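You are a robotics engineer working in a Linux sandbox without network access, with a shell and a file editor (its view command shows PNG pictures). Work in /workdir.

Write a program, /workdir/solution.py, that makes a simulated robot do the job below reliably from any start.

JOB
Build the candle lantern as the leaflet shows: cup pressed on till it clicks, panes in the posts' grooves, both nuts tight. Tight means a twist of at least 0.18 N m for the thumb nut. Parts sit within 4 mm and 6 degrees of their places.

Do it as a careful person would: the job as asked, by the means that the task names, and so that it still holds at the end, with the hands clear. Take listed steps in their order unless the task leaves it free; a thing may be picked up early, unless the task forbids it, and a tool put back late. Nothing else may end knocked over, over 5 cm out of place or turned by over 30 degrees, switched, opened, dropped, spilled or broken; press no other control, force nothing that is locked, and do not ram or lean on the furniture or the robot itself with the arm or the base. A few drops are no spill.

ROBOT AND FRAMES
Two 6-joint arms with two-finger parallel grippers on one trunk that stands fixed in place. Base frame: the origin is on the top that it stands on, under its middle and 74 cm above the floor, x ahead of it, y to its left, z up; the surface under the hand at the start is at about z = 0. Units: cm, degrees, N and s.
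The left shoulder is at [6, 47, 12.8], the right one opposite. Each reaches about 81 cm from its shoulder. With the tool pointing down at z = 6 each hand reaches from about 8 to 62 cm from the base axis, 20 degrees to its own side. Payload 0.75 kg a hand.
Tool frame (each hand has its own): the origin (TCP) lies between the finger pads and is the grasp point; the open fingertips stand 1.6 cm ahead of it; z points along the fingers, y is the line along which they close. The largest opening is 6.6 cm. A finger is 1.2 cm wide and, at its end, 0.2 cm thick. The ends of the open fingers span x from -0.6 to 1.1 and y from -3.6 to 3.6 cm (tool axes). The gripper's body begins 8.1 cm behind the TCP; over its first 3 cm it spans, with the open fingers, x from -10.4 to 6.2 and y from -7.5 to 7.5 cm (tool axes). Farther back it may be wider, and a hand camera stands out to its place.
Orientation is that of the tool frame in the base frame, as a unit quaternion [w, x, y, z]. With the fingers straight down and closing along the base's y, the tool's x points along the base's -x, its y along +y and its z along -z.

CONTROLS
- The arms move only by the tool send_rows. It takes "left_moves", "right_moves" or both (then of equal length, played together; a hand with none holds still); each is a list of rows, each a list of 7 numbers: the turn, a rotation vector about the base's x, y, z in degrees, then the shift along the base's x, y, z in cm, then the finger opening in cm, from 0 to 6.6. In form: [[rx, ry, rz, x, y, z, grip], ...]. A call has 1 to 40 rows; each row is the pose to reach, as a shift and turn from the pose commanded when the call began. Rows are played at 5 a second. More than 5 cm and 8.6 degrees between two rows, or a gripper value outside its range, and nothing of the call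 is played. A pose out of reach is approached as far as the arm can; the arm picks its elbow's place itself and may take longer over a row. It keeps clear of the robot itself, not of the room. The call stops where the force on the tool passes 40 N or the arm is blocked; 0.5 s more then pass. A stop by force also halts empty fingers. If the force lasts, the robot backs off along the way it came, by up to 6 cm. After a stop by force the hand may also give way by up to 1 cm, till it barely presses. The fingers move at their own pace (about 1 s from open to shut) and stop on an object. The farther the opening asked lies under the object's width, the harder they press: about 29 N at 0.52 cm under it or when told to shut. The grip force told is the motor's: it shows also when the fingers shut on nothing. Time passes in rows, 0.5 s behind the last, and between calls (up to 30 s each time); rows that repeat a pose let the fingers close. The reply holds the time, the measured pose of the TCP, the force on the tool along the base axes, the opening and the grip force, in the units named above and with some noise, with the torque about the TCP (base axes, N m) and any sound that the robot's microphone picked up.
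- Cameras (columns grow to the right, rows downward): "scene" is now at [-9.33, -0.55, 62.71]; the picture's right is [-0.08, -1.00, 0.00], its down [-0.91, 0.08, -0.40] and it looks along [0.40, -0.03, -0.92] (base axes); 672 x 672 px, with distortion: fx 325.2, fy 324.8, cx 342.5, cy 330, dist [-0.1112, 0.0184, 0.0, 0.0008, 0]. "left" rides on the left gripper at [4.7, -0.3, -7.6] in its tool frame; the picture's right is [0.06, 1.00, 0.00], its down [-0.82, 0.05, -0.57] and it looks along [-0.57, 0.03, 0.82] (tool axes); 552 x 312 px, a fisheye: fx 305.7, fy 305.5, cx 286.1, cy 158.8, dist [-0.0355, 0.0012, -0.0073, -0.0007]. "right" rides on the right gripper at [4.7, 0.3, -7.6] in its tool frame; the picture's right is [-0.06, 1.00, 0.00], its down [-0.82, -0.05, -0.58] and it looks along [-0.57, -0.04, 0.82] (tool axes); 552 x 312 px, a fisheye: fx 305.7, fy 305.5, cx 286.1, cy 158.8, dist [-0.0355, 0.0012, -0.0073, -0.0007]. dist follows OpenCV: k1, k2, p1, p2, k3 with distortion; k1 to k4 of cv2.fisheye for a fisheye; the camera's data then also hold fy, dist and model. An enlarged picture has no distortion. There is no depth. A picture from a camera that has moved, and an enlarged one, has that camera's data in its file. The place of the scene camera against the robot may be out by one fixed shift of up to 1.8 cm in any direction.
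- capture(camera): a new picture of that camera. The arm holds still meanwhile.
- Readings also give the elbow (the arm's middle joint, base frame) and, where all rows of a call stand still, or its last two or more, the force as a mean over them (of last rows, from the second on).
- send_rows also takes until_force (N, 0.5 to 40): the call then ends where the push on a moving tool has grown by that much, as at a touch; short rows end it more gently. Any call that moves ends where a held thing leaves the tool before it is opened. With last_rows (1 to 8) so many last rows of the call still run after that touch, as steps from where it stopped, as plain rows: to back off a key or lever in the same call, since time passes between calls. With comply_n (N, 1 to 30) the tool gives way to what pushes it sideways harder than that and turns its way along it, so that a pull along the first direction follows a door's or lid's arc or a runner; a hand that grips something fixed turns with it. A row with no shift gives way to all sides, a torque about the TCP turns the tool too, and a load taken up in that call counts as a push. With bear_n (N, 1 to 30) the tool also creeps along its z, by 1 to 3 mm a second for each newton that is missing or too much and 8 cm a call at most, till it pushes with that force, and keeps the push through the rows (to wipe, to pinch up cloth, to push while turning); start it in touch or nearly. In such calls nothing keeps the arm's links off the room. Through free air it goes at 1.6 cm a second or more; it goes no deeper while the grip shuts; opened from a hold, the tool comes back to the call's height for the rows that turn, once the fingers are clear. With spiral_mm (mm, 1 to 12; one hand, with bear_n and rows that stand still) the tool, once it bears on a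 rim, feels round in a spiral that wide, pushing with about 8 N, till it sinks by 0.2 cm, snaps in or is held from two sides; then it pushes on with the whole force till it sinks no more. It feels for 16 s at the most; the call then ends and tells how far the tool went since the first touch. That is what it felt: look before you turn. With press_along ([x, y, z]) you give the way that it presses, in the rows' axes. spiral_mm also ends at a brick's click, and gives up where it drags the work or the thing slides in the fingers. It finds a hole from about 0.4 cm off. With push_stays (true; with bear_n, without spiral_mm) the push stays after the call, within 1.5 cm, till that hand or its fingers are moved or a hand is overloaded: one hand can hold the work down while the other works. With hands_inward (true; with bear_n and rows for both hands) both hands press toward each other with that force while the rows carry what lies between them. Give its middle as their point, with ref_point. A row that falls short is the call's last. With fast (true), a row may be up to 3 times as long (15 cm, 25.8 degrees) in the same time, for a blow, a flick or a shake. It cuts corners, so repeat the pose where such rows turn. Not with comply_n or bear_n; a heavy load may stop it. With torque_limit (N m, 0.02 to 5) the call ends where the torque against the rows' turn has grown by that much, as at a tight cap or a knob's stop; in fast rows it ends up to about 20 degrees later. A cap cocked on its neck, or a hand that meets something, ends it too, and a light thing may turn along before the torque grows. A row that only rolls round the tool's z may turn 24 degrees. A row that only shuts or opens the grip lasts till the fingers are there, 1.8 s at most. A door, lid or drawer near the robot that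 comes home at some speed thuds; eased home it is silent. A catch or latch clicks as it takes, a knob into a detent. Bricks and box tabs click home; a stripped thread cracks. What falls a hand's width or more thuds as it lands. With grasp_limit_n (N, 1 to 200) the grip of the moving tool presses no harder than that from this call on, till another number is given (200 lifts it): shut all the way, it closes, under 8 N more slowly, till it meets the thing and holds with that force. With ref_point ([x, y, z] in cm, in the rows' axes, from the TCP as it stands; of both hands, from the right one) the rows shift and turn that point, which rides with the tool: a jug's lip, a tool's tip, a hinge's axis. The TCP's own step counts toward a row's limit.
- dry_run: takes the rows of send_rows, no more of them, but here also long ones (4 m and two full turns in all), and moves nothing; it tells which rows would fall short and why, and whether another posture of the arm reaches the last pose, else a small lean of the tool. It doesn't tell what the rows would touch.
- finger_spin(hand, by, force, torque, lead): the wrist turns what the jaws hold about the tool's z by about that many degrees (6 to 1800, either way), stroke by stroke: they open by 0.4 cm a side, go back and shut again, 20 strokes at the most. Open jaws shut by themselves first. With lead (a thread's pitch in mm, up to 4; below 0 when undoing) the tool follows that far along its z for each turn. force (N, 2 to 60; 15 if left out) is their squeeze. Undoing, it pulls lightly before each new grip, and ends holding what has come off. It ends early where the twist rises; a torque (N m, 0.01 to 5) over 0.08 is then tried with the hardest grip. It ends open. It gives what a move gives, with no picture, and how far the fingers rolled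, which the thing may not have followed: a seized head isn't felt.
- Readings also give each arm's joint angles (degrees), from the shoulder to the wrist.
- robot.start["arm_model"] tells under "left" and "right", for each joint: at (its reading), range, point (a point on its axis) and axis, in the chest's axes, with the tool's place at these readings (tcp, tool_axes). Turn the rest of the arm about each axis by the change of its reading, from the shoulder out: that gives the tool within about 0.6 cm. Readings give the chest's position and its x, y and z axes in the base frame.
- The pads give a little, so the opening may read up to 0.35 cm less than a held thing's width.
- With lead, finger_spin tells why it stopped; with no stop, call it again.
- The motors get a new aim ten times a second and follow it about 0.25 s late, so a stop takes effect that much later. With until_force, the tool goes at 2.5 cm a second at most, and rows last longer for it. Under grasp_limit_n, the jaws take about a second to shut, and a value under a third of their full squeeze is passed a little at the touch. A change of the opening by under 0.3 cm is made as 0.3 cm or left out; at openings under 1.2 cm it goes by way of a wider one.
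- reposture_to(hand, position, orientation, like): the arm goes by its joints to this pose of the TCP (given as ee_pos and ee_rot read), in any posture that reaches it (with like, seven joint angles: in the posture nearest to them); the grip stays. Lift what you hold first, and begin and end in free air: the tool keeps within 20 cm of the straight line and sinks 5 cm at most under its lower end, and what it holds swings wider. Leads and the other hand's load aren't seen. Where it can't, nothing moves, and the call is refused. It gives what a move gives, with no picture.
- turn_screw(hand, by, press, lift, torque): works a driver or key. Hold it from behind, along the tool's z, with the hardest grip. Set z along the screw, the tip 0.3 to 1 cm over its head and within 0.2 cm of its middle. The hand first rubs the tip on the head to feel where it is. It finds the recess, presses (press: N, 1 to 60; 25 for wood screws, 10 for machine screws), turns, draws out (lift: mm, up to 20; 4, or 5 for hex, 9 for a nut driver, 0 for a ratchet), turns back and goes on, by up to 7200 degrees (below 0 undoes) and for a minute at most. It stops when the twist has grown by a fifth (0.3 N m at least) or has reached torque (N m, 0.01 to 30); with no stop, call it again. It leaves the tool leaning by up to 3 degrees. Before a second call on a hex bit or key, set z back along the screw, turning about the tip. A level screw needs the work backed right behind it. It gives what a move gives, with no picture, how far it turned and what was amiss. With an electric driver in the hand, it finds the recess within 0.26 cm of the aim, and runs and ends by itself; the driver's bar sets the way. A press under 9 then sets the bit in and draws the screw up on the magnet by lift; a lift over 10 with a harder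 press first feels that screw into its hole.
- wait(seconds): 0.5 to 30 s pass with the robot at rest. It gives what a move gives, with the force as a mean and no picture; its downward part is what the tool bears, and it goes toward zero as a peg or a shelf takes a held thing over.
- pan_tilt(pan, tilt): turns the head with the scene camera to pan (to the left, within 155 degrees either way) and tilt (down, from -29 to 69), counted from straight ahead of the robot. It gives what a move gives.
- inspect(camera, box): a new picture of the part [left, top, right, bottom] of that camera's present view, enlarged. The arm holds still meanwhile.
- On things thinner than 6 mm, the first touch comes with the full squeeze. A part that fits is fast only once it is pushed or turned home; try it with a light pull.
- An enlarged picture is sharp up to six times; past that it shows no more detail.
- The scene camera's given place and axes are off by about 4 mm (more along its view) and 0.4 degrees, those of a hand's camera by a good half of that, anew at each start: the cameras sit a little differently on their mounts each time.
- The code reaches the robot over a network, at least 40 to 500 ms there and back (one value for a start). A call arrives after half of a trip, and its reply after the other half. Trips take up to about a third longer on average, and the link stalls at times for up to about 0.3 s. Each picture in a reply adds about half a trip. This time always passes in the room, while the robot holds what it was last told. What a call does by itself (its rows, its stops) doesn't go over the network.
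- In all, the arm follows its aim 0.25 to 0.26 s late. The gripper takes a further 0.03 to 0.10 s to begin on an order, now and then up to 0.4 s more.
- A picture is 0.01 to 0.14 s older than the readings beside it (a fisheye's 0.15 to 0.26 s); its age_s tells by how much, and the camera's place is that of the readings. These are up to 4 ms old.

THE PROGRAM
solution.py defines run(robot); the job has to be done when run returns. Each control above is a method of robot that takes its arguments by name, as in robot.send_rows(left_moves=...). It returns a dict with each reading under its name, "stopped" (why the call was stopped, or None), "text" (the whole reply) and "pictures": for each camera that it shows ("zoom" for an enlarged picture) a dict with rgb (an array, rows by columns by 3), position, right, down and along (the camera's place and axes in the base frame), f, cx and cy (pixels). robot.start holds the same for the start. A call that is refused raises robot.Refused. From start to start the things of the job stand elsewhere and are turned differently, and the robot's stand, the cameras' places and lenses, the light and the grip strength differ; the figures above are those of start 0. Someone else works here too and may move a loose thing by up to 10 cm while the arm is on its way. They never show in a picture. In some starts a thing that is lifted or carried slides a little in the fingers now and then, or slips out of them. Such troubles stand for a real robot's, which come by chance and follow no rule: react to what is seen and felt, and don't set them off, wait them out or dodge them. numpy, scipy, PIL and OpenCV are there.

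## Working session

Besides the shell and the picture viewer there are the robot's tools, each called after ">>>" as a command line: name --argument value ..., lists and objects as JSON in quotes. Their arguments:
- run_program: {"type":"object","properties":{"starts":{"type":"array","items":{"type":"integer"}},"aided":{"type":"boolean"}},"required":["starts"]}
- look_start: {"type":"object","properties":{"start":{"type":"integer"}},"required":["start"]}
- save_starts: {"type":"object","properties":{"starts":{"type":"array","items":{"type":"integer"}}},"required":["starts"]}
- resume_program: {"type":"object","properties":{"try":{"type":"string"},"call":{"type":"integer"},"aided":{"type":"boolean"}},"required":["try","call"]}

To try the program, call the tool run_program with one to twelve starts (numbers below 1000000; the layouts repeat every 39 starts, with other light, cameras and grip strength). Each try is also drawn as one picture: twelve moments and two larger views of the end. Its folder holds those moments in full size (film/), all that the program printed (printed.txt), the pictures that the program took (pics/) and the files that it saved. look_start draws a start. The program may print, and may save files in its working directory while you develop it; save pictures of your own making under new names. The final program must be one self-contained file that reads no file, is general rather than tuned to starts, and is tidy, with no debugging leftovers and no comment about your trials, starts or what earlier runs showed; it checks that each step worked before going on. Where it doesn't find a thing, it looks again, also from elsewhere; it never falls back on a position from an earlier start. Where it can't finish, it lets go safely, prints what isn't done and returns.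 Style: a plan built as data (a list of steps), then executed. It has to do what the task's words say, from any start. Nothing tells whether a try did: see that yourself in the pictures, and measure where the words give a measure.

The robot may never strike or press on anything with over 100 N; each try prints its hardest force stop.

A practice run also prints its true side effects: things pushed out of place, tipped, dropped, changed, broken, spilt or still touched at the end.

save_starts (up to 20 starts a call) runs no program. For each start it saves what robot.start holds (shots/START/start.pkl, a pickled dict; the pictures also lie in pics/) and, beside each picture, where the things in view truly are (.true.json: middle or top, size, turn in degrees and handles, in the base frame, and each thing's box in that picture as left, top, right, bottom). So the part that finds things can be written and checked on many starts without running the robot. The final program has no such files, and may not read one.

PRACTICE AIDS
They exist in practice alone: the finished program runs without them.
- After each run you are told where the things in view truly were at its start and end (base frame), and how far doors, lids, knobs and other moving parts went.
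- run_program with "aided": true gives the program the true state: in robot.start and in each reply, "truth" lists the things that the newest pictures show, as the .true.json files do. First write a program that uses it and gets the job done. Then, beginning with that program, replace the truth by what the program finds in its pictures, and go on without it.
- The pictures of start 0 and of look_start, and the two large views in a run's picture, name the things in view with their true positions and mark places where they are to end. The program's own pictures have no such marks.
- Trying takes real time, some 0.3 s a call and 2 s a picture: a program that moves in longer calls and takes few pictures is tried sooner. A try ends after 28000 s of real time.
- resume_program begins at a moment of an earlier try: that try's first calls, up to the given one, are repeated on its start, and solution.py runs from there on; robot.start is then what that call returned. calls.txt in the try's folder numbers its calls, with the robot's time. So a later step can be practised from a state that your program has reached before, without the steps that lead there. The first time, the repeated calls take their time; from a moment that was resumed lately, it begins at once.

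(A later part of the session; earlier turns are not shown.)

```bash
cd /workdir && cat src/d_view.py src/e_kin.py
```

```text
# ---------------------------------------------------------------- pictures

def camera_pose(picture):
    axes = np.array([picture["right"], picture["down"], picture["along"]], float).T
    return pose(picture["position"], Rotation.from_matrix(axes).as_matrix())


class Lens:
    def __init__(self, picture):
        self.focal = np.array([picture["f"], picture.get("fy", picture["f"])])
        self.centre = np.array([picture["cx"], picture["cy"]])
        self.size = np.array(picture["rgb"].shape[1::-1])
        self.model = picture.get("model")
        self.dist = np.asarray(picture.get("dist", np.zeros(5)), float)

    def project(self, points):
        """Pixels of points given in the camera's frame."""
        plane = points[..., :2] / np.maximum(points[..., 2:], 1e-3)
        k = self.dist
        if self.model == "fisheye":
            radius = np.maximum(length(plane), 1e-9)[..., None]
            a = np.minimum(np.arctan(radius), 1.3)
            plane = plane / radius * a * (1 + k[0] * a**2 + k[1] * a**4 + k[2] * a**6 + k[3] * a**8)
        elif self.model:
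            plane = plane.clip(-3, 3)
            x, y = plane[..., 0], plane[..., 1]
            r2 = x * x + y * y
            gain = 1 + k[0] * r2 + k[1] * r2**2 + k[4] * r2**3
            plane = np.stack([x * gain + 2 * k[2] * x * y + k[3] * (r2 + 2 * x * x),
                              y * gain + 2 * k[3] * x * y + k[2] * (r2 + 2 * y * y)], -1)
        return plane * self.focal + self.centre - PIXEL_CENTRE

    def rays(self, pixels):
        """Directions, in the camera's frame, of pixels."""
        pixels = np.asarray(pixels, float).reshape(-1, 1, 2) + PIXEL_CENTRE
        matrix = np.array([[self.focal[0], 0, self.centre[0]], [0, self.focal[1], self.centre[1]], [0, 0, 1]])
        undo = cv2.fisheye.undistortPoints if self.model == "fisheye" else cv2.undistortPoints
        plane = undo(pixels, matrix, self.dist).reshape(-1, 2)
        return unit(np.c_[plane, np.ones(len(plane))])


PIXEL_CENTRE = 0.5


class View:
    """A picture, and the camera (a Body) that took it."""

    def __init__(self, picture, camera):
        self.rgb, self.lens, self.camera = picture["rgb"], Lens(picture), camera
        light = cv2.GaussianBlur(np.sqrt(self.rgb.astype(np.float32) + 12) * 16, (0, 0), 0.8)
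        self.slopes = [cv2.Sobel(light, cv2.CV_32F, *order, ksize=3) / 8 for order in ((1, 0), (0, 1))]
        self._maps = {}

    def project(self, points):
        return self.lens.project(apply(inv(self.camera.pose), points))

    def inside(self, pixels, margin=3):
        return np.all((pixels > margin) & (pixels < self.lens.size - 1 - margin), -1)

    def on_level(self, pixels, z):
        """Where the pixels' rays meet the level z."""
        eye = self.camera.pose
        rays = self.lens.rays(pixels) @ eye[:3, :3].T
        return eye[:3, 3] + rays * ((z - eye[2, 3]) / np.minimum(rays[:, 2], -1e-3))[:, None]

    def read(self, layer, points):
        """What a layer as large as the picture holds at the points' pixels."""
        pixels = np.rint(self.project(points)).astype(int).clip(0, self.lens.size - 1)
        return layer[pixels[..., 1], pixels[..., 0]]

    def shows(self, points, screens=()):
        shown = self.inside(self.project(points)) & (apply(inv(self.camera.pose), points)[:, 2] > 2)
        shown[shown] = ~self.hidden(points[shown], screens)
        return shown

    def cover(self, bodies):
        """The pixels that the bodies fill."""
        layer = np.zeros(self.rgb.shape[:2], np.uint8)
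        for body in bodies:
            for corners in () if body.shape.clear else body.shape.corners:
                points = apply(inv(self.camera.pose) @ body.pose, corners)
                pixels = self.lens.project(points[points[:, 2] > 0.2 * length(points)])
                if len(pixels) > 2:
                    cv2.fillConvexPoly(layer, cv2.convexHull(np.rint(pixels).astype(np.int32)), 1)
        return cv2.dilate(layer, np.ones((3, 3), np.uint8)) > 0

    def tint(self, name, screens):
        """The pixels of a colour, judged against the grey of the table."""
        table = np.mgrid[4:56:1.5, -42:43:1.5, 0:1].reshape(3, -1).T
        grey = np.median(self.read(self.rgb, table[self.shows(table, screens)]), 0) + 1
        light = cv2.GaussianBlur(self.rgb.astype(np.float32), (0, 0), 0.7) / grey + 0.05
        warm, dark = light[..., 0] > 1.45 * light[..., 2], light.mean(2) < 0.6
        return {"warm": warm, "black": dark & ~warm, "white": light.min(2) > 1.4,
                "grey": (light.max(2) < 1.18 * light.min(2)) & ~dark & (light.min(2) < 1.6),
                "glassy": (light[..., 0] > 1.2 * light[..., 2]) | (light[..., 1] > 1.07 * light[..., 0])}[name]

    def patch(self, layer):
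        """The pixels around the largest patch of a layer."""
        layer = cv2.morphologyEx(layer.astype(np.uint8), cv2.MORPH_OPEN, np.ones((7, 7), np.uint8))
        outlines = cv2.findContours(layer, cv2.RETR_EXTERNAL, cv2.CHAIN_APPROX_NONE)[0]
        return max(outlines, key=cv2.contourArea)[:, 0] if outlines else np.zeros((0, 2))

    def hidden(self, points, bodies):
        hidden = np.zeros(len(points), bool)
        for body in bodies:
            back = inv(body.pose)
            hidden |= body.shape.hides(apply(back, points), apply(back, self.camera.place))
        return hidden

    def samples(self, body, screens, spacing=5.0):
        """Points along the body's visible edges: place and direction (its own frame) and weight."""
        edges, frame = body.shape.edges, body.pose
        eye = apply(inv(frame), self.camera.place)
        facing = [np.sum(unit(eye - edges[:, :3]) * edges[:, k:k + 3], 1) for k in (6, 9)]
        edges = edges[np.where(edges[:, 12] > 0, facing[0] * facing[1] < 0, np.maximum(*facing) > 0.03)]
        span = length(self.project(apply(frame, edges[:, :3])) - self.project(apply(frame, edges[:, 3:6])))
        counts = np.clip(np.rint(span / spacing), 1, 40).astype(int)
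        index = np.repeat(np.arange(len(edges)), counts)
        share = (np.arange(len(index)) - np.repeat(np.cumsum(counts) - counts, counts) + 1.0) / (counts[index] + 1)
        along = (edges[:, 3:6] - edges[:, :3])[index]
        points = edges[index, :3] + along * share[:, None]
        weights = edges[index, 13] * np.minimum(span / counts / spacing, 1.0)[index]
        keep = self.shows(apply(frame, points), {body, *screens})
        return points[keep], unit(along[keep]), weights[keep]

    def normals(self, points, directions):
        """Pixels of edge points, and the direction across the edge there."""
        pixels = self.project(points)
        along = unit(self.project(points + 0.02 * directions) - pixels)
        return pixels, np.stack([-along[..., 1], along[..., 0]], -1)

    def profiles(self, pixels, normals, reach):
        """Strength of edges that run the right way, sampled across each edge point."""
        steps = np.arange(-reach, reach + 1, dtype=np.float32)
        along = np.c_[normals[:, 1], -normals[:, 0]]
        total = [0, 0]
        for side in (-1.5, 0, 1.5):
            grid = ((pixels + side * along)[:, None] + steps[None, :, None] * normals[:, None]).astype(np.float32)
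            total = [t + cv2.remap(s, grid, None, cv2.INTER_LINEAR) / 3 for t, s in zip(total, self.slopes)]
        across, lengthwise = [length(total[0] * n[:, None, :1] + total[1] * n[:, None, 1:]) for n in (normals, along)]
        return np.sqrt(np.maximum(across**2 - lengthwise**2, 0))

    def edge_maps(self, blur):
        """For eight directions, how near each pixel is to an edge of that direction (0 to 1)."""
        if blur not in self._maps:
            maps = []
            for angle in np.arange(8) * np.pi / 8:
                c, s = float(np.cos(angle)), float(np.sin(angle))
                across = (c * self.slopes[0] + s * self.slopes[1])**2
                lengthwise = (c * self.slopes[1] - s * self.slopes[0])**2
                strength = np.sqrt(np.maximum(across.sum(2) - 3 * lengthwise.sum(2), 0))
                strength = strength**2 / (strength**2 + EDGE_LEVEL**2)
                wide = cv2.dilate(strength, np.ones((2 * (blur // 2) + 1,) * 2, np.uint8))
                maps.append(np.pad(cv2.GaussianBlur(wide, (0, 0), 0.3 + blur / 2), 1))
            self._maps[blur] = np.array(maps)
        return self._maps[blur]

    def edge_scores(self, pixels, normals, blur):
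        bins = np.rint(np.arctan2(normals[..., 1], normals[..., 0]) * 8 / np.pi).astype(int) % 8
        cells = (np.rint(pixels) + 1).clip(0, self.lens.size + 1).astype(int)
        return self.edge_maps(blur)[bins, cells[..., 1], cells[..., 0]]


EDGE_LEVEL = 4.0


# ---------------------------------------------------------------- fitting shapes to pictures

class Loose:
    """A body whose pose a fit may change, with how far (cm, degrees) about its pivot it is likely to be out."""

    def __init__(self, body, shift=0.0, turn=0.0, pivot=(0, 0, 0), axes=np.eye(3), doubt=None):
        self.body, self.pivot = body, pose(pivot)
        spread = np.r_[np.ones(3) * shift, np.ones(3) * turn].clip(1e-4)
        self.root = np.kron(np.eye(2), axes) * spread if doubt is None else np.linalg.cholesky(doubt)
        self.first = body.local.copy()

    def frame(self):
        return self.body.pose @ self.pivot

    def step(self, amount):
        self.body.pose = moved(self.frame(), self.root @ amount) @ inv(self.pivot)

    def strain(self):
        """How far it has gone, in units of the likely error."""
        first = self.first if self.body.parent is None else self.body.parent.pose @ self.first
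        return np.linalg.solve(self.root, offset(self.frame(), first @ self.pivot))

    def undo(self):
        self.body.local = self.first.copy()


class Trace:
    """The edge points of one body in one view."""

    def __init__(self, view, body, screens, spacing=5.0):
        self.view, self.body = view, body
        self.points, self.directions, self.weights = view.samples(body, screens, spacing)

    def locate(self):
        frame = self.body.pose
        self.world = apply(frame, self.points)
        self.pixels, self.normals = self.view.normals(self.world, self.directions @ frame[:3, :3].T)

    def flow(self, loose):
        """Pixel motion of each point for each unit of each loose body's error."""
        eye = inv(self.view.camera.pose)
        local = apply(eye, self.world)
        jacobian = np.stack([self.view.lens.project(local + 0.01 * axis) - self.pixels for axis in eye[:3, :3].T], -1)
        blocks = []
        for item in loose:
            sign = int(self.body.rides_on(item.body)) - int(self.view.camera.rides_on(item.body))
            lever = np.radians(np.cross((self.world - item.frame()[:3, 3])[:, None], jacobian))
            blocks.append(sign * 100 * np.concatenate([jacobian, lever], 2) @ item.root)
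        return np.concatenate(blocks, 2)

    def match(self, reach, width):
        """For each point: the distance to the likeliest edge across it, and how clear that edge is."""
        strength = self.view.profiles(self.pixels, self.normals, reach + 1)
        left, mid, right = strength[:, :-2], strength[:, 1:-1], strength[:, 2:]
        places = np.arange(-reach, reach + 1) + (0.5 * (left - right) / np.minimum(left - 2 * mid + right, -1e-6)).clip(-1, 1)
        clear = ((mid >= left) & (mid > right)) * mid**2 / (mid**2 + EDGE_LEVEL**2)
        best = np.argmax(clear * mid**0.3 * np.exp(-0.5 * (places / width)**2), 1)
        rows = np.arange(len(best))
        return places[rows, best], clear[rows, best]


class Fit:
    """Moves loose bodies until their shapes' edges lie on the pictures' edges."""

    def __init__(self, views, bodies, loose, screens=()):
        self.views, self.bodies, self.loose = views, bodies, loose
        self.screens = [*bodies, *screens]
        self.support, self.seen, self.doubt = {}, {}, None

    def traces(self, spacing=5.0):
        traces = [Trace(view, body, self.screens, spacing) for view in self.views for body in self.bodies]
        return [trace for trace in traces if len(trace.points) > 2]

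    def state(self):
        return [item.body.local.copy() for item in self.loose]

    def restore(self, state):
        for item, local in zip(self.loose, state):
            item.body.local = local.copy()

    def step(self, amount):
        for k, item in enumerate(self.loose):
            item.step(amount[6 * k:6 * k + 6])

    def refine(self, widths=(4, 3, 2, 1.5, 1, 1), traces=None):
        traces = self.traces() if traces is None else traces
        size = 6 * len(self.loose)
        for width in widths:
            normal, pull = np.eye(size), -np.concatenate([item.strain() for item in self.loose])
            self.support = dict.fromkeys(self.bodies, 0.0)
            self.seen = dict.fromkeys(self.bodies, 1e-6)
            for trace in traces:
                trace.locate()
                miss, clear = trace.match(int(2 * width + 1), width)
                rows = np.einsum("ni,nij->nj", trace.normals, trace.flow(self.loose))
                weight = trace.weights * clear / (1 + (miss / (0.8 * width))**2)**2 / (1.2 * width)**2
                normal += rows.T @ (rows * weight[:, None])
                pull += rows.T @ (miss * weight)
                self.support[trace.body] += np.sum(trace.weights * clear * np.exp(-0.5 * miss**2))
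                self.seen[trace.body] += trace.weights.sum()
            self.doubt = np.linalg.inv(normal)
            self.step(self.doubt @ pull)
        return self

    def quality(self, body=None):
        """The share of a body's expected edges (or of all) that the pictures bear out."""
        bodies = self.bodies if body is None else [body]
        return sum(self.support[b] for b in bodies) / sum(self.seen[b] for b in bodies)

    def search(self, tries=3000, keep=5):
        """Try many poses within the likely error, refine the best few, and stay with the best."""
        traces = self.traces(7.0)
        if not traces:
            return self.refine(traces=traces)
        for trace in traces:
            trace.locate()
        start, size = self.state(), 6 * len(self.loose)
        flows = [trace.flow(self.loose) for trace in traces]
        picks = [np.linspace(0, len(t.points) - 1, min(len(t.points), 120)).astype(int) for t in traces]
        total = sum(trace.weights.sum() for trace in traces)

        def score(amounts, blur):
            result = -0.003 * np.sum(amounts**2, 1)
            for trace, flow, pick in zip(traces, flows, picks):
                pixels = trace.pixels[pick] + (amounts @ flow[pick].reshape(-1, size).T).reshape(len(amounts), -1, 2)
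                hits = trace.view.edge_scores(pixels, trace.normals[pick], blur) @ trace.weights[pick]
                result = result + hits * len(trace.points) / len(pick) / total
            return result

        stacked = np.concatenate([flow.reshape(-1, size) for flow in flows])
        power, ways = np.linalg.eigh(2 * stacked.T @ stacked / len(stacked))
        sway = np.sqrt(power.clip(1e-9))
        random = np.random.default_rng(0)
        amounts = np.vstack([np.zeros(size), 1.2 * random.standard_normal((tries, size))])
        blur = int(np.clip(sway.max() / 5, 2, 8))
        scores = score(amounts, blur)
        seeds = []
        for index in np.argsort(-scores):
            if all(length((amounts[index] - seed) @ ways * sway) > 1.5 * blur for seed in seeds):
                seeds.append(amounts[index])
                if len(seeds) == 3 * keep:
                    break
        seeds = np.array(seeds)
        for stride, blur in ((blur, blur), (blur / 2, blur), (2.5, 2), (1.5, 2), (1.0, 2)):
            jumps = random.standard_normal((len(seeds), 60, size)) * np.minimum(0.5, 0.6 * stride / sway) @ ways.T
            jumps[:, 0] = 0
            trials = seeds[:, None] + jumps
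            scores = score(trials.reshape(-1, size), blur).reshape(len(seeds), -1)
            seeds = trials[np.arange(len(seeds)), scores.argmax(1)]
        results = []
        for seed in seeds[np.argsort(-scores.max(1))[:keep]]:
            self.restore(start)
            self.step(seed)
            self.refine((3, 2, 1.5, 1), traces)
            strain = np.concatenate([item.strain() for item in self.loose])
            results.append((self.quality() - 0.003 * strain @ strain, self.state()))
        self.restore(max(results, key=lambda result: result[0])[1])
        return self.refine((2, 1.5, 1, 1))


# ---------------------------------------------------------------- an arm's geometry

def quaternion_pose(place, quaternion):
    return pose(place, Rotation.from_quat(np.roll(quaternion, -1)).as_matrix())


class Linkage:
    """Waist, shoulder, elbow, forearm roll, wrist and tool roll, with the errors of their readings."""

    STRETCH = 59.0  # farthest that the wrist is taken from the shoulder
    DRIFT = np.r_[[0.06] * 3, [0.15] * 3]  # what the model of the errors leaves unexplained

    def __init__(self, start, side):
        model, used = start["arm_model"][side], [0, 1, 3, 4, 5, 6]
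        points = np.array(model["point"]) + start["chest position"]
        mirror = np.sign(model["axis"][0][2])
        self.signs = np.array([mirror, 1, 1, mirror, 1, mirror])
        self.used = used
        self.limits = np.array(model["range"])[used]
        self.shoulder = points[1]
        upper = points[3] - points[1]
        self.lengths = length(np.array([upper, points[5] - points[3], model["tcp"] - np.array(model["point"][5])]))
        outward = np.cross(model["axis"][1], Z)
        self.bend = np.degrees(np.arctan2(upper @ outward, upper[2])) - model["at"][1]
        # errors: six joint zeros, four sags, the shoulder's pose, the tool's pose, the drift
        self.errors = np.zeros(28)
        self.doubt = np.diag(np.r_[1.0, 1.0, 1.0, 2.5, 2.5, 3.5, [0.6] * 4, 1.0, 1.0, 0.2, [0.5] * 3,
                                   [0.06] * 3, [0.4] * 3, self.DRIFT]**2)
        self.last_look, self.middle = None, (None, None)

    def chain(self, joints):
        """The tool's pose, and a point on each joint's axis and that axis."""
        waist = rot(joints[0] * Z)
        elbow = self.shoulder + waist @ rot((joints[1] + self.bend) * Y)[:, 2] * self.lengths[0]
        forearm = waist @ rot((joints[1] + joints[2]) * Y)
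        wrist = elbow + forearm[:, 2] * self.lengths[1]
        rolled = forearm @ rot(joints[3] * Z)
        tool = rolled @ rot(joints[4] * Y) @ rot(joints[5] * Z)
        points = np.array([self.shoulder, self.shoulder, elbow, wrist, wrist, wrist])
        axes = np.array([Z, waist[:, 1], waist[:, 1], forearm[:, 2], rolled[:, 1], tool[:, 2]])
        return pose(wrist + tool[:, 2] * self.lengths[2], tool), points, axes

    def told(self, joints):
        """The pose that the robot reports at these joint angles."""
        return self.chain(joints)[0]

    def limb_poses(self, joints):
        """Poses of the upper arm and the forearm, with z along them."""
        _, points, axes = self.chain(joints)
        ways = unit(np.diff(points[1:4], axis=0))
        return [pose(point, np.c_[np.cross(axes[1], way), axes[1], way]) for point, way in zip(points[1:3], ways)]

    def rows_for(self, start, end, stride):
        """How many rows the way between two postures takes."""
        steps = [self.jacobian(joints) @ (end - start) for joints in (start, (start + end) / 2, end)]
        return int(max(max(length(step[:3]), length(step[3:]) / 2) for step in steps) / stride) + 1

    def jacobian(self, joints):
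        tool, points, axes = self.chain(joints)
        return np.vstack([np.radians(np.cross(axes, tool[:3, 3] - points)).T, axes.T])

    def real(self, joints, errors=None):
        """Where the tool really is at these joint angles."""
        errors = self.errors if errors is None else errors
        load = np.degrees(self.jacobian(joints)[2]) / 50
        tool = self.told(joints + errors[:6] + load * np.r_[0, errors[6:10], 0])
        stand = pose(self.shoulder)
        return moved(moved(stand, errors[10:16]) @ inv(stand) @ tool @ moved(np.eye(4), errors[16:22]), errors[22:])

    def sensitivity(self, joints):
        now = self.real(joints)
        return np.array([offset(self.real(joints, self.errors + 0.01 * step), now) for step in np.eye(28)]).T * 100

    def expect(self, joints):
        """Get ready for a look from these joint angles; gives the covariance of the tool's pose."""
        travel = 99.0 if self.last_look is None else length(joints - self.last_look)
        keep = np.r_[np.ones(22), np.full(6, 0.9 * np.exp(-travel / 15))]
        self.errors *= keep
        self.doubt = self.doubt * np.outer(keep, keep) + np.diag(np.r_[np.zeros(22), self.DRIFT**2] * (1 - keep**2))
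        self.last_look = joints
        rows = self.sensitivity(joints)
        return rows @ self.doubt @ rows.T

    def learn(self, joints, seen, doubt):
        """Take in the tool's pose, and its covariance, as a look has corrected them."""
        rows = self.sensitivity(joints)
        before = rows @ self.doubt @ rows.T
        gain = self.doubt @ rows.T @ np.linalg.inv(before)
        self.doubt = self.doubt - gain @ (before - doubt) @ gain.T
        for _ in range(2):
            self.errors = self.errors + gain @ offset(seen, self.real(joints))

    def joints_told(self, goal, stretch=None):
        """Joint angles at which the robot reports this pose, or None where it is out of reach."""
        wrist = goal[:3, 3] - goal[:3, 2] * self.lengths[2] - self.shoulder
        span, (upper, fore, _) = length(wrist), self.lengths
        if not 8 < span < (stretch or upper + fore):
            return None
        waist = np.degrees(np.arctan2(wrist[1], wrist[0]))
        slope = np.degrees(np.arctan2(length(wrist[:2]), wrist[2]))
        first = slope - np.degrees(np.arccos((upper**2 + span**2 - fore**2) / (2 * upper * span))) - self.bend
        second = slope + np.degrees(np.arccos((fore**2 + span**2 - upper**2) / (2 * fore * span)))
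        rest = (rot(waist * Z) @ rot(second * Y)).T @ goal[:3, :3]
        wrist_angles = np.degrees([np.arctan2(rest[1, 2], rest[0, 2]), np.arccos(np.clip(rest[2, 2], -1, 1)),
                                   np.arctan2(rest[2, 1], -rest[2, 0])])
        return np.r_[waist, first, second - first, wrist_angles]

    def allowed(self, joints, spare=4.0):
        return (joints is not None and np.all(joints > self.limits[:, 0] + spare)
                and np.all(joints < self.limits[:, 1] - spare) and abs(joints[3]) < 110 and joints[4] > 12)

    def solve(self, goal, stretch=STRETCH):
        """Joint angles that really put the tool at goal, or None."""
        joints = self.joints_told(goal)
        for _ in range(3):
            if joints is None:
                return None
            told = goal @ inv(self.real(joints)) @ self.told(joints)
            joints = self.joints_told(told)
        if joints is None or self.joints_told(told, stretch) is None:
            return None
        return joints if self.allowed(joints) else None

    def stretch(self, points):
        """How far the wrist is from the shoulder when the fingers point straight down at points near the middle."""
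        key = self.errors.tobytes()
        if key != self.middle[0]:
            joints = np.array([-75 * np.sign(self.shoulder[1]), 45, 30, 0, 105, 0])
            real = self.real(joints)
            self.middle = key, self.chain(joints)[1][3] - real[:3, 3] + (real[:3, 2] + Z) * self.lengths[2]
        return length(points + self.middle[1] - self.shoulder)

    def sharpen(self, joints, reported):
        """Joint angles near the given ones that agree with a reported pose."""
        scale = np.r_[[1 / 0.007] * 3, [1 / 0.04] * 3]
        rows = np.vstack([self.jacobian(joints) * scale[:, None], np.eye(6) / 0.1])
        gaps = np.r_[offset(reported, self.told(joints)) * scale, np.zeros(6)]
        return joints + np.linalg.lstsq(rows, gaps, rcond=None)[0]

    def read(self, reply, side):
        joints = np.array(reply[side + "_joint angles"])[self.used] * self.signs
        return self.sharpen(joints, quaternion_pose(reply[side + "_ee_pos"], reply[side + "_ee_rot"]))
```

```bash
cd /workdir && cat src/f_arm.py src/g_plan.py src/h_sight.py
```

```text
# ---------------------------------------------------------------- moving the arms

class Trouble(Exception):
    """A step did not go as it should; it may be tried again."""


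class Play:
    """The dead bands of an arm's joints: how far an aim must lead its joint before friction lets it go."""

    HALF = np.array([0.17, 0.8, 0.38, 0.18, 0.26, 0.15])
    SCATTER = np.array([0.06, 0.15, 0.15, 0.08, 0.13, 0.1])

    def __init__(self):
        self.bands = np.c_[np.zeros(6), self.HALF]  # middle and half width
        self.doubt = np.array([np.diag([1.0, 0.1]) * half**2 for half in self.HALF])

    def lead(self, way):
        return self.bands[:, 0] + way * self.bands[:, 1]

    def learn(self, way, short, travel):
        """Take in how far the joints, last moving that way, have stopped short."""
        growth = np.c_[self.SCATTER**2 * (0.15 + travel / 2), self.HALF**2 * travel / 2000]
        doubt = self.doubt + growth[:, None] * np.eye(2)
        row = np.c_[np.ones(6), way]
        spread = np.einsum("jab,jb->ja", doubt, row)
        gain = np.abs(way)[:, None] * spread / (np.sum(spread * row, 1) + self.SCATTER**2)[:, None]
        self.bands = self.bands + gain * short[:, None]
        self.bands[:, 1] = self.bands[:, 1].clip(0.3 * self.HALF, 2 * self.HALF)
        self.doubt = doubt - gain[:, :, None] * spread[:, None]


class Arm:
    """One arm: where it is, what it was told, and what it holds."""

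    def __init__(self, start, side):
        self.side, self.linkage, self.play = side, Linkage(start, side), Play()
        self.hand = Body(side + " hand")
        self.limbs = [Body(side + " limb", limb_shape(3.2, span)) for span in self.linkage.lengths[:2]]
        self.pedestal = Body(side + " pedestal", pedestal_shape(), flat(*self.linkage.shoulder[:2]))
        self.note(start)
        self.mount = inv(self.linkage.told(self.joints)) @ camera_pose(start["pictures"][side])
        self.camera = Body(side + " camera", None, self.mount, self.hand)
        self.aim, self.way = self.joints, np.zeros(6)
        self.opening, self.held = WIDE, None

    def note(self, reply):
        self.width = reply[self.side + "_grip_width"]
        self.force = np.array(reply[self.side + "_ft_force"])
        self.moment = np.array(reply[self.side + "_moment"])
        self.hand.shape = hand_shape(round(self.width, 1))
        self.stand(self.linkage.read(reply, self.side))

    def stand(self, joints):
        self.joints = joints
        self.hand.pose = self.linkage.real(joints)
        for limb, frame in zip(self.limbs, self.linkage.limb_poses(joints)):
            limb.pose = frame

    def rows(self, path):
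        """Rows that lead the joints along a path: the aims go to the middle of their play, then ahead of the joints."""
        origin, at, rows = self.linkage.told(self.aim), self.joints, []
        self.way = np.zeros(6)
        for joints in (at, *path):
            self.way = (self.way + (joints - at) / 0.06).clip(-1, 1)
            self.aim, at = joints + self.play.lead(self.way), joints
            rows.append([*np.roll(offset(self.linkage.told(self.aim), origin), 3).tolist(), self.opening])
        return rows

    def line(self, goal, start=None):
        """Joint angles along the straight way to goal, or None where a part of it is out of reach."""
        start = self.hand.pose if start is None else start
        step = offset(goal, start)
        count = int(max(length(step[:3]) / 1.5, length(step[3:]) / 5)) + 1
        path = [self.linkage.solve(moved(start, step * k / count), self.linkage.STRETCH + 0.5)
                for k in range(1, count + 1)]
        return None if any(joints is None for joints in path) else path


class Rig:
    """The robot's controls, with both arms kept track of."""

    def __init__(self, robot):
        self.robot = robot
        self.left, self.right = self.arms = [Arm(robot.start, side) for side in ("left", "right")]
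        self.heard = ""

    def note(self, reply):
        for arm in self.arms:
            arm.note(reply)
        self.heard += "".join(line for line in reply["text"].splitlines() if line.startswith("heard"))
        return reply

    def drive(self, paths, stride=3.0, rest=2, **options):
        """Lead arms together along their paths ({arm: joint angles}), at about stride cm a row."""
        dense = {arm: [arm.joints] for arm in paths}
        for goals in zip(*paths.values()):
            count = max(arm.linkage.rows_for(dense[arm][-1], goal, stride) for arm, goal in zip(paths, goals))
            for arm, goal in zip(paths, goals):
                dense[arm] += list(np.linspace(dense[arm][-1], goal, count + 1)[1:])
        total = len(dense[arm])
        for first in range(1, total, 30):
            hold = rest if first + 30 >= total else 0
            legs = {arm: [arm.joints, *path[first:first + 30]] for arm, path in dense.items()}
            moves = {arm.side + "_moves": arm.rows(leg[1:]) for arm, leg in legs.items()}
            reply = self.note(self.robot.send_rows(**{key: rows + rows[-1:] * hold for key, rows in moves.items()},
                                                   **options))
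            for arm, leg in legs.items():
                if reply["stopped"] or "out of reach" in reply["text"]:
                    arm.aim = arm.joints
                else:
                    arm.play.learn(arm.way, leg[-1] - arm.joints, length(leg[-1] - leg[0]))
            if reply["stopped"]:
                return reply["stopped"]
        return None

    def travel(self, paths, stride=3.0):
        if self.drive(paths, stride):
            raise Trouble("a move was cut short")

    def grip(self, arms, opening, **options):
        for arm in arms:
            arm.opening = opening
        self.drive({arm: [arm.joints] for arm in arms}, **options)

    def roll(self, arm, moves, **options):
        """Roll the tool and work the fingers, and leave the other joints be; moves are (turn, opening), one a row."""
        axis, rows, total = arm.linkage.told(arm.aim)[:3, 2], [], 0.0
        for turn, arm.opening in moves:
            total += turn
            rows.append([*(total * axis).tolist(), 0, 0, 0, arm.opening])
        reply = self.note(self.robot.send_rows(**{arm.side + "_moves": rows}, **options))
        arm.aim = arm.joints if reply["stopped"] else arm.aim + np.r_[np.zeros(5), total]
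        return reply

    def slide(self, arm, goal, stride=1.5):
        """Take the tool straight to goal."""
        path = arm.line(goal)
        if path is None:
            raise Trouble(f"the {arm.side} hand does not reach")
        self.travel({arm: path}, stride)

    def nudge(self, arm, goal, point, shift):
        """Shift a point of the tool, and take back a part of the tool's turn from goal."""
        at = arm.hand.pose @ pose(point)
        turn = offset(goal, at)[3:]
        roll = (turn @ at[:3, 2]) * at[:3, 2]
        turn = turn * (length(turn - roll) > 0.5) + roll * (length(turn - roll) <= 0.5) * (length(roll) > 0.12)
        self.slide(arm, moved(at, np.r_[shift, 0.6 * turn]) @ pose(-np.asarray(point)))

    def settle(self, arm, goal, point=(0, 0, 0), within=0.08, tries=6):
        """Correct until a point of the tool is where it belongs at goal."""
        for _ in range(tries):
            miss = apply(goal, point) - apply(arm.hand.pose, point)
            if length(miss * [1, 1, 0.4]) < within:
                break
            self.nudge(arm, goal, point, miss)

    def creep(self, arm, goal, point=(0, 0, 0), step=0.3, push=7.0, way=-Z):
        """Go along way to goal in small steps, or till the resistance has grown by push; gives the way left."""
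        free, bands, stalls = [], arm.play.bands, 0
        while True:
            before = apply(arm.hand.pose, point)
            miss = apply(goal, point) - before
            left = miss @ way
            if stalls > push / 3 or (stalls and free and -arm.force @ way > np.median(free) + push):
                arm.play.bands = bands
                return left
            if left < 0.1:
                return left
            ahead = np.clip(left, 0.15, step)
            self.nudge(arm, goal, point, (stalls == 0) * 0.8 * (miss - left * way) + ahead * way)
            if (apply(arm.hand.pose, point) - before) @ way > 0.45 * ahead:
                free.append(-arm.force @ way)
                bands, stalls = arm.play.bands, 0
            else:
                stalls += 1


# ---------------------------------------------------------------- free space

def box_around(shape, frame):
    middle, half = shape.bounds
    return np.r_[apply(frame, middle), np.abs(frame[:3, :3]) @ half]


class Space:
    """Where one arm may go among the things as they stand, with a load (shapes, and their poses in the hand)."""

    def __init__(self, arm, things, opening=None, load=None):
        self.arm, self.linkage = arm, arm.linkage
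        riding = [thing for thing in things if thing.rides_on(arm.hand)]
        self.load = [(thing.shape, inv(arm.hand.pose) @ thing.pose) for thing in riding] if load is None else load
        self.hand = arm.hand.shape if opening is None else hand_shape(round(opening, 1))
        self.fixed = [(thing.shape, thing.pose) for thing in things if thing not in (*riding, arm.hand, *arm.limbs)]
        self.boxes = np.array([box_around(*item) for item in self.fixed])
        self.own = np.array([thing is arm.pedestal for thing in things if thing not in (*riding, arm.hand, *arm.limbs)])

    def distance(self, shape, frame, skip=False):
        box = box_around(shape, frame)
        near = np.all(np.abs(self.boxes[:, :3] - box[:3]) < self.boxes[:, 3:] + box[3:] + FAR, 1) & ~np.array(skip)
        return min([FAR] + [gap(shape, frame, *self.fixed[k]) for k in np.flatnonzero(near)])

    def clearance(self, joints, table=True):
        """How near the arm and its load come to anything, up to FAR."""
        if joints is None:
            return -FAR
        tool = self.linkage.real(joints)
        moving = [(self.hand, tool), *[(shape, tool @ local) for shape, local in self.load]]
        result = min(self.distance(shape, frame) for shape, frame in moving)
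        for limb, frame in zip(self.arm.limbs, self.linkage.limb_poses(joints)):
            result = min(result, self.distance(limb.shape, frame, self.own) - 0.5)
        if table:
            result = min(result, *[apply(frame, shape.cloud)[:, 2].min() for shape, frame in moving])
        return result

    def open_between(self, start, end, margin):
        count = self.linkage.rows_for(start, end, 1.6)
        shares = np.arange(1, count + 1) / (count + 1)
        order = np.argsort(np.arange(count) * 0.618 % 1)
        return all(self.clearance(start + (end - start) * share) >= margin for share in shares[order])

    def column(self, joints):
        """A posture and those straight above it, as far up as the arm can go without coming nearer to things."""
        nodes, tool, least = [joints], self.linkage.real(joints), min(self.clearance(joints), 1.0) - 0.15
        for rise in (1.5, 3, 5, 7.5, 10, 13, 16, 20):
            above = self.linkage.solve(shifted(tool, rise * Z))
            if (tool[2, 3] + rise > 38 or self.clearance(above) < least or abs(above[5] - joints[5]) > 45
                    or not self.open_between(nodes[-1], above, least)):
                break
            nodes.append(above)
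        return nodes

    def span(self, path):
        places = [np.r_[self.linkage.told(joints)[:3, 3], joints[3:] / 8] for joints in path]
        return length(np.diff(places, axis=0)).sum()

    def stopover(self, start, target, random):
        """A posture near start, rather toward target, with the fingers pointing much the same way; or None."""
        joints = start + (target - start) * random.choice([0, random.random()])
        step = random.normal((0, -4, 0, 0, 0, 0), (10, 10, 14, 0, 7, 20)) * random.choice([0.4, 1.0])
        joints = joints + step - step[1:3].sum() * np.eye(6)[4]
        tools = [self.linkage.told(posture) for posture in (joints, start, target)]
        places, leans = np.abs([tool[:3, 3] for tool in tools]), [180 - lean_of(tool) for tool in tools]
        if (self.linkage.allowed(joints) and self.linkage.joints_told(tools[0], self.linkage.STRETCH) is not None
                and np.all(places[0] < np.max([*places[1:], (50, 48, 38)], 0)) and leans[0] < max(20, *leans[1:])):
            return joints
        return None

    def route(self, goal):
        """Postures that lead from where the arm is to the goal posture, as clear of everything as may be."""
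        random, ends = np.random.default_rng(0), (self.arm.joints, goal)
        columns = [self.column(joints) for joints in ends]
        for margin, tries in ((2.3, 120), (1.7, 250), (1.1, 500), (0.5, 700)):
            trees = [[column[:k + 1] for k, joints in enumerate(column) if self.clearance(joints) > margin]
                     for column in columns]
            pairs = sorted(product(*trees), key=lambda pair: self.span(pair[0] + pair[1][::-1]))
            for attempt in range(tries if pairs else 0):
                for there, back in pairs:
                    if self.open_between(there[-1], back[-1], margin):
                        return self.straighten(there + back[::-1], margin)
                side, pairs = attempt % 2, []
                branch = trees[side][random.integers(len(trees[side]))]
                joints = self.stopover(branch[-1], ends[1 - side], random)
                if self.clearance(joints) > margin and self.open_between(branch[-1], joints, margin):
                    trees[side].append(branch + [joints])
                    nearest = sorted(trees[1 - side], key=lambda other: length((other[-1] - joints)[:3]))[:3]
                    pairs = [(trees[side][-1], other)[::1 - 2 * side] for other in nearest]
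        raise Trouble(f"the {self.arm.side} arm has no free way")

    def straighten(self, path, margin):
        """Leave out the postures that a path can do without, and its start."""
        roomy, kept = [self.clearance(joints) > margin for joints in path], [0]
        while kept[-1] < len(path) - 1:
            at = kept[-1]
            kept.append(next(k for k in range(len(path) - 1, at, -1) if k == at + 1 or (
                roomy[at] and roomy[k] and self.open_between(path[at], path[k], margin))))
        return [path[k] for k in kept[1:]]


# ---------------------------------------------------------------- looking

def on_table(body, shift, turn):
    """A thing that stands flat may be out along the table and about the vertical only."""
    return Loose(body, (shift, shift, 0), (0, 0, 0 if body.kind.round else turn))


def outline_points(bodies):
    return np.vstack([apply(body.pose, body.shape.cloud[::3]) for body in bodies])


class Sight:
    """Takes pictures, and corrects the poses of things, hands and cameras by them."""

    GOOD = 0.5  # the least quality of a fit that is believed

    def __init__(self, rig, things):
        self.rig, self.things = rig, things
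        pictures = rig.robot.start["pictures"]
        self.lenses = {name: Lens(pictures[name]) for name in ("scene", "left", "right")}
        self.head = Body("scene camera", None, camera_pose(pictures["scene"]))
        self.table = None

    def view(self, arm=None, points=None):
        """A picture from an arm's camera, or else the scene camera; enlarged around points where they are given."""
        name, camera = (arm.side, arm.camera) if arm else ("scene", self.head)
        if points is None:
            picture = self.rig.robot.capture(camera=name)["pictures"][name]
        else:
            lens = self.lenses[name]
            pixels = lens.project(apply(inv(camera.pose), points))
            low, high = pixels.min(0), pixels.max(0)
            side = int(np.clip((high - low).max() + 24, lens.size.max() / 6, lens.size.min()))
            corner = np.clip((low + high - side) / 2, 0, lens.size - side).astype(int)
            box = [*corner.tolist(), *(corner + side).tolist()]
            picture = self.rig.robot.inspect(camera=name, box=box)["pictures"]["zoom"]
        if arm:
            arm.stand(arm.linkage.sharpen(arm.joints, camera_pose(picture) @ inv(arm.mount)))
        return View(picture, camera)

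    def turn_head(self, pan, tilt):
        self.rig.note(self.rig.robot.pan_tilt(pan=pan, tilt=tilt))
        self.head.pose = camera_pose(self.rig.robot.capture(camera="scene")["pictures"]["scene"])

    def screens(self):
        return [thing for thing in self.things if thing.name != "mast"]

    def measure(self, arm, views, bodies, loose, search=True, least=GOOD):
        """Fit bodies to the views, with the arm's hand loose too; a poor fit changes nothing and gives None."""
        if arm:
            loose = [Loose(arm.hand, doubt=arm.linkage.expect(arm.joints)), *loose]
        fit = Fit(views, bodies, loose, self.screens())
        fit = fit.search() if search else fit.refine()
        if fit.quality(bodies[0]) < least:
            for item in loose:
                item.undo()
            return None
        if arm:
            root = loose[0].root
            arm.linkage.learn(arm.joints, arm.hand.pose, root @ fit.doubt[:6, :6] @ root.T)
            arm.stand(arm.joints)
        return fit

    def find_fingers(self, arm, views):
        """Correct the place of a hand's camera by where it sees the open fingers."""
        fingers = Body("fingers", finger_outline(), parent=arm.hand)
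        arm.camera.local = arm.mount
        return Fit(views, [fingers], [Loose(arm.camera, 0.2, 0.25)]).search().quality()

    def find_table(self, view):
        """Note the table's outline, and the leaflet that stands on it."""
        rim = view.on_level(view.patch(view.tint("grey", self.things)), 0)
        self.table = cv2.convexHull(rim[:, :2].astype(np.float32))
        sheet = view.patch(view.tint("white", self.things))
        if len(sheet) > 200:
            left, right = view.on_level([sheet[np.argmax(sheet @ way)] for way in ((-1, 1), (1, 1))], 0)
            yaw = np.degrees(np.arctan2(right[0] - left[0], left[1] - right[1]))
            self.things.append(Body("leaflet", leaflet_shape(), flat(*(left + right)[:2] / 2, yaw)))

    def over_table(self, place, margin=0.0):
        return cv2.pointPolygonTest(self.table, (float(place[0]), float(place[1])), True) > margin

    def guesses(self, view, kind, count=14):
        """Poses at which a kind of thing fills a patch of its colour that nothing known accounts for."""
        covered, tint = view.cover(self.things), view.tint(kind.tint, self.things)
        free = tint & ~covered
        fill = np.where(covered, 0.3, tint)
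        yaws = [0] if kind.round else np.arange(-kind.period / 2, kind.period / 2, 6)
        step = np.clip(kind.shape.bounds[1][:2].max() / 6, 0.5, 2.0) * (0.5 if kind is STRAP else 1)
        places = np.mgrid[-12:72:step, -70:70:step, 0:1].reshape(3, -1).T
        places = places[view.shows(places) & np.array([self.over_table(place, 2.0) for place in places])]
        middle, half = kind.shape.bounds
        rim = oblong(half[0] + 0.9, half[1] + 0.9, 0.8, *middle[:2])
        rim = np.concatenate(np.linspace(rim, np.roll(rim, 1, 0), 6, endpoint=False))
        found = []
        for yaw in yaws:
            inner, outer = [apply(flat(0, 0, yaw), points) for points in (kind.shape.filling, rim)]
            likely = places[view.read(free, places[:, None] + inner[:6]).sum(1) > 1]
            in_front = 0.1 + ((likely - view.camera.place)[:, :2] @ outer[:, :2].T < 0)
            scores = (view.read(fill, likely[:, None] + inner).mean(1)
                      - np.sum(view.read(free, likely[:, None] + outer) * in_front, 1) / in_front.sum(1))
            found += [(scores[k], *likely[k, :2], yaw) for k in np.argsort(-scores)[:300] if scores[k] > 0.45]
        frames, standing = [], [thing for thing in self.things if isinstance(thing, Part)]
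        for score, x, y, yaw in sorted(found, reverse=True):
            frame = flat(x, y, yaw)
            if any(length((x, y) - other[:2, 3]) < 2.2 and abs(wrap(yaw - yaw_of(other), kind.period)) < 15
                   for _, other in frames):
                continue
            if (all(self.over_table(point) for point in apply(frame, oblong(*half[:2], 0)))
                    and all(gap(kind.shape, frame, thing.shape, thing.pose) > -1.0 for thing in standing)):
                frames.append((score, frame))
                if len(frames) == count:
                    break
        return frames

    def find(self, arm, view, bodies):
        """Look in a view for a part and what rides on it; a small one is made sure of in an enlarged picture."""
        part, before, ranked = bodies[0], bodies[0].pose, []
        for score, frame in self.guesses(view, part.kind):
            turns = round((yaw_of(before) - yaw_of(frame)) / part.kind.period)
            part.pose = frame @ flat(0, 0, turns * part.kind.period)
            quality = Fit([view], bodies, [on_table(part, 0.8, 3)], self.screens()).search(800, 2).quality()
            if quality > 0.42:
                log(part.name, round(score, 2), round(quality, 2), part.place[:2], yaw_of(part.pose).round())
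                ranked.append((quality + score / 2, part.pose))
            if quality > 0.8:
                break
        for _, part.pose in sorted(ranked, key=lambda item: -item[0])[:2]:
            if part.kind in LARGE or self.measure(arm, [self.view(arm, outline_points(bodies))], bodies,
                                                  [on_table(part, 0.4, 1.5)]):
                return True
        part.pose = before
        return False

    def still_there(self, view, bodies):
        """Whether a view bears out a part where it stood, or hides it."""
        loose = on_table(bodies[0], 0.3, 1.0)
        fit = Fit([view], bodies, [loose], self.screens()).search(500, 2)
        shown = np.mean(view.shows(outline_points(bodies), set(self.screens()) - set(bodies)))
        log('still', bodies[0].name, round(fit.quality(), 2), round(shown, 2), loose.strain()[:2] * 0.3)
        if shown < 0.5 or length(loose.strain()) < 1:
            loose.undo()
        return shown < 0.5 or fit.quality() > 0.45

    def find_head(self, anchors):
        """Correct the scene camera's height and lean by how the large things stand on the table."""
        views = [self.view(None, outline_points([anchor])) for anchor in anchors]
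        for _ in range(3):
            loose = [Loose(self.head, (0, 0, 0.8), (0.5, 0.5, 0)), *[on_table(anchor, 1, 1) for anchor in anchors]]
            fit = Fit(views, anchors, loose, self.screens()).refine((6, 4, 3, 2, 1.5, 1))
        return fit.quality()

    def find_grooves(self, view, post):
        """Of a post's four ways round, take the one whose grooves the picture shows; gives whether that is news."""
        first, shown = post.local, []
        for turn in range(0, 360, 90):
            post.local = first @ flat(0, 0, turn)
            fit = Fit([view], [post], [Loose(post, 0.05, 0.5)], self.screens()).refine((2, 1.5, 1))
            shown.append(fit.support[post] - 0.35 * fit.seen[post])
        post.local = first @ flat(0, 0, 90 * np.argmax(shown))
        log('grooves', np.array(shown), yaw_of(post.pose))
        return np.argmax(shown) > 0
```

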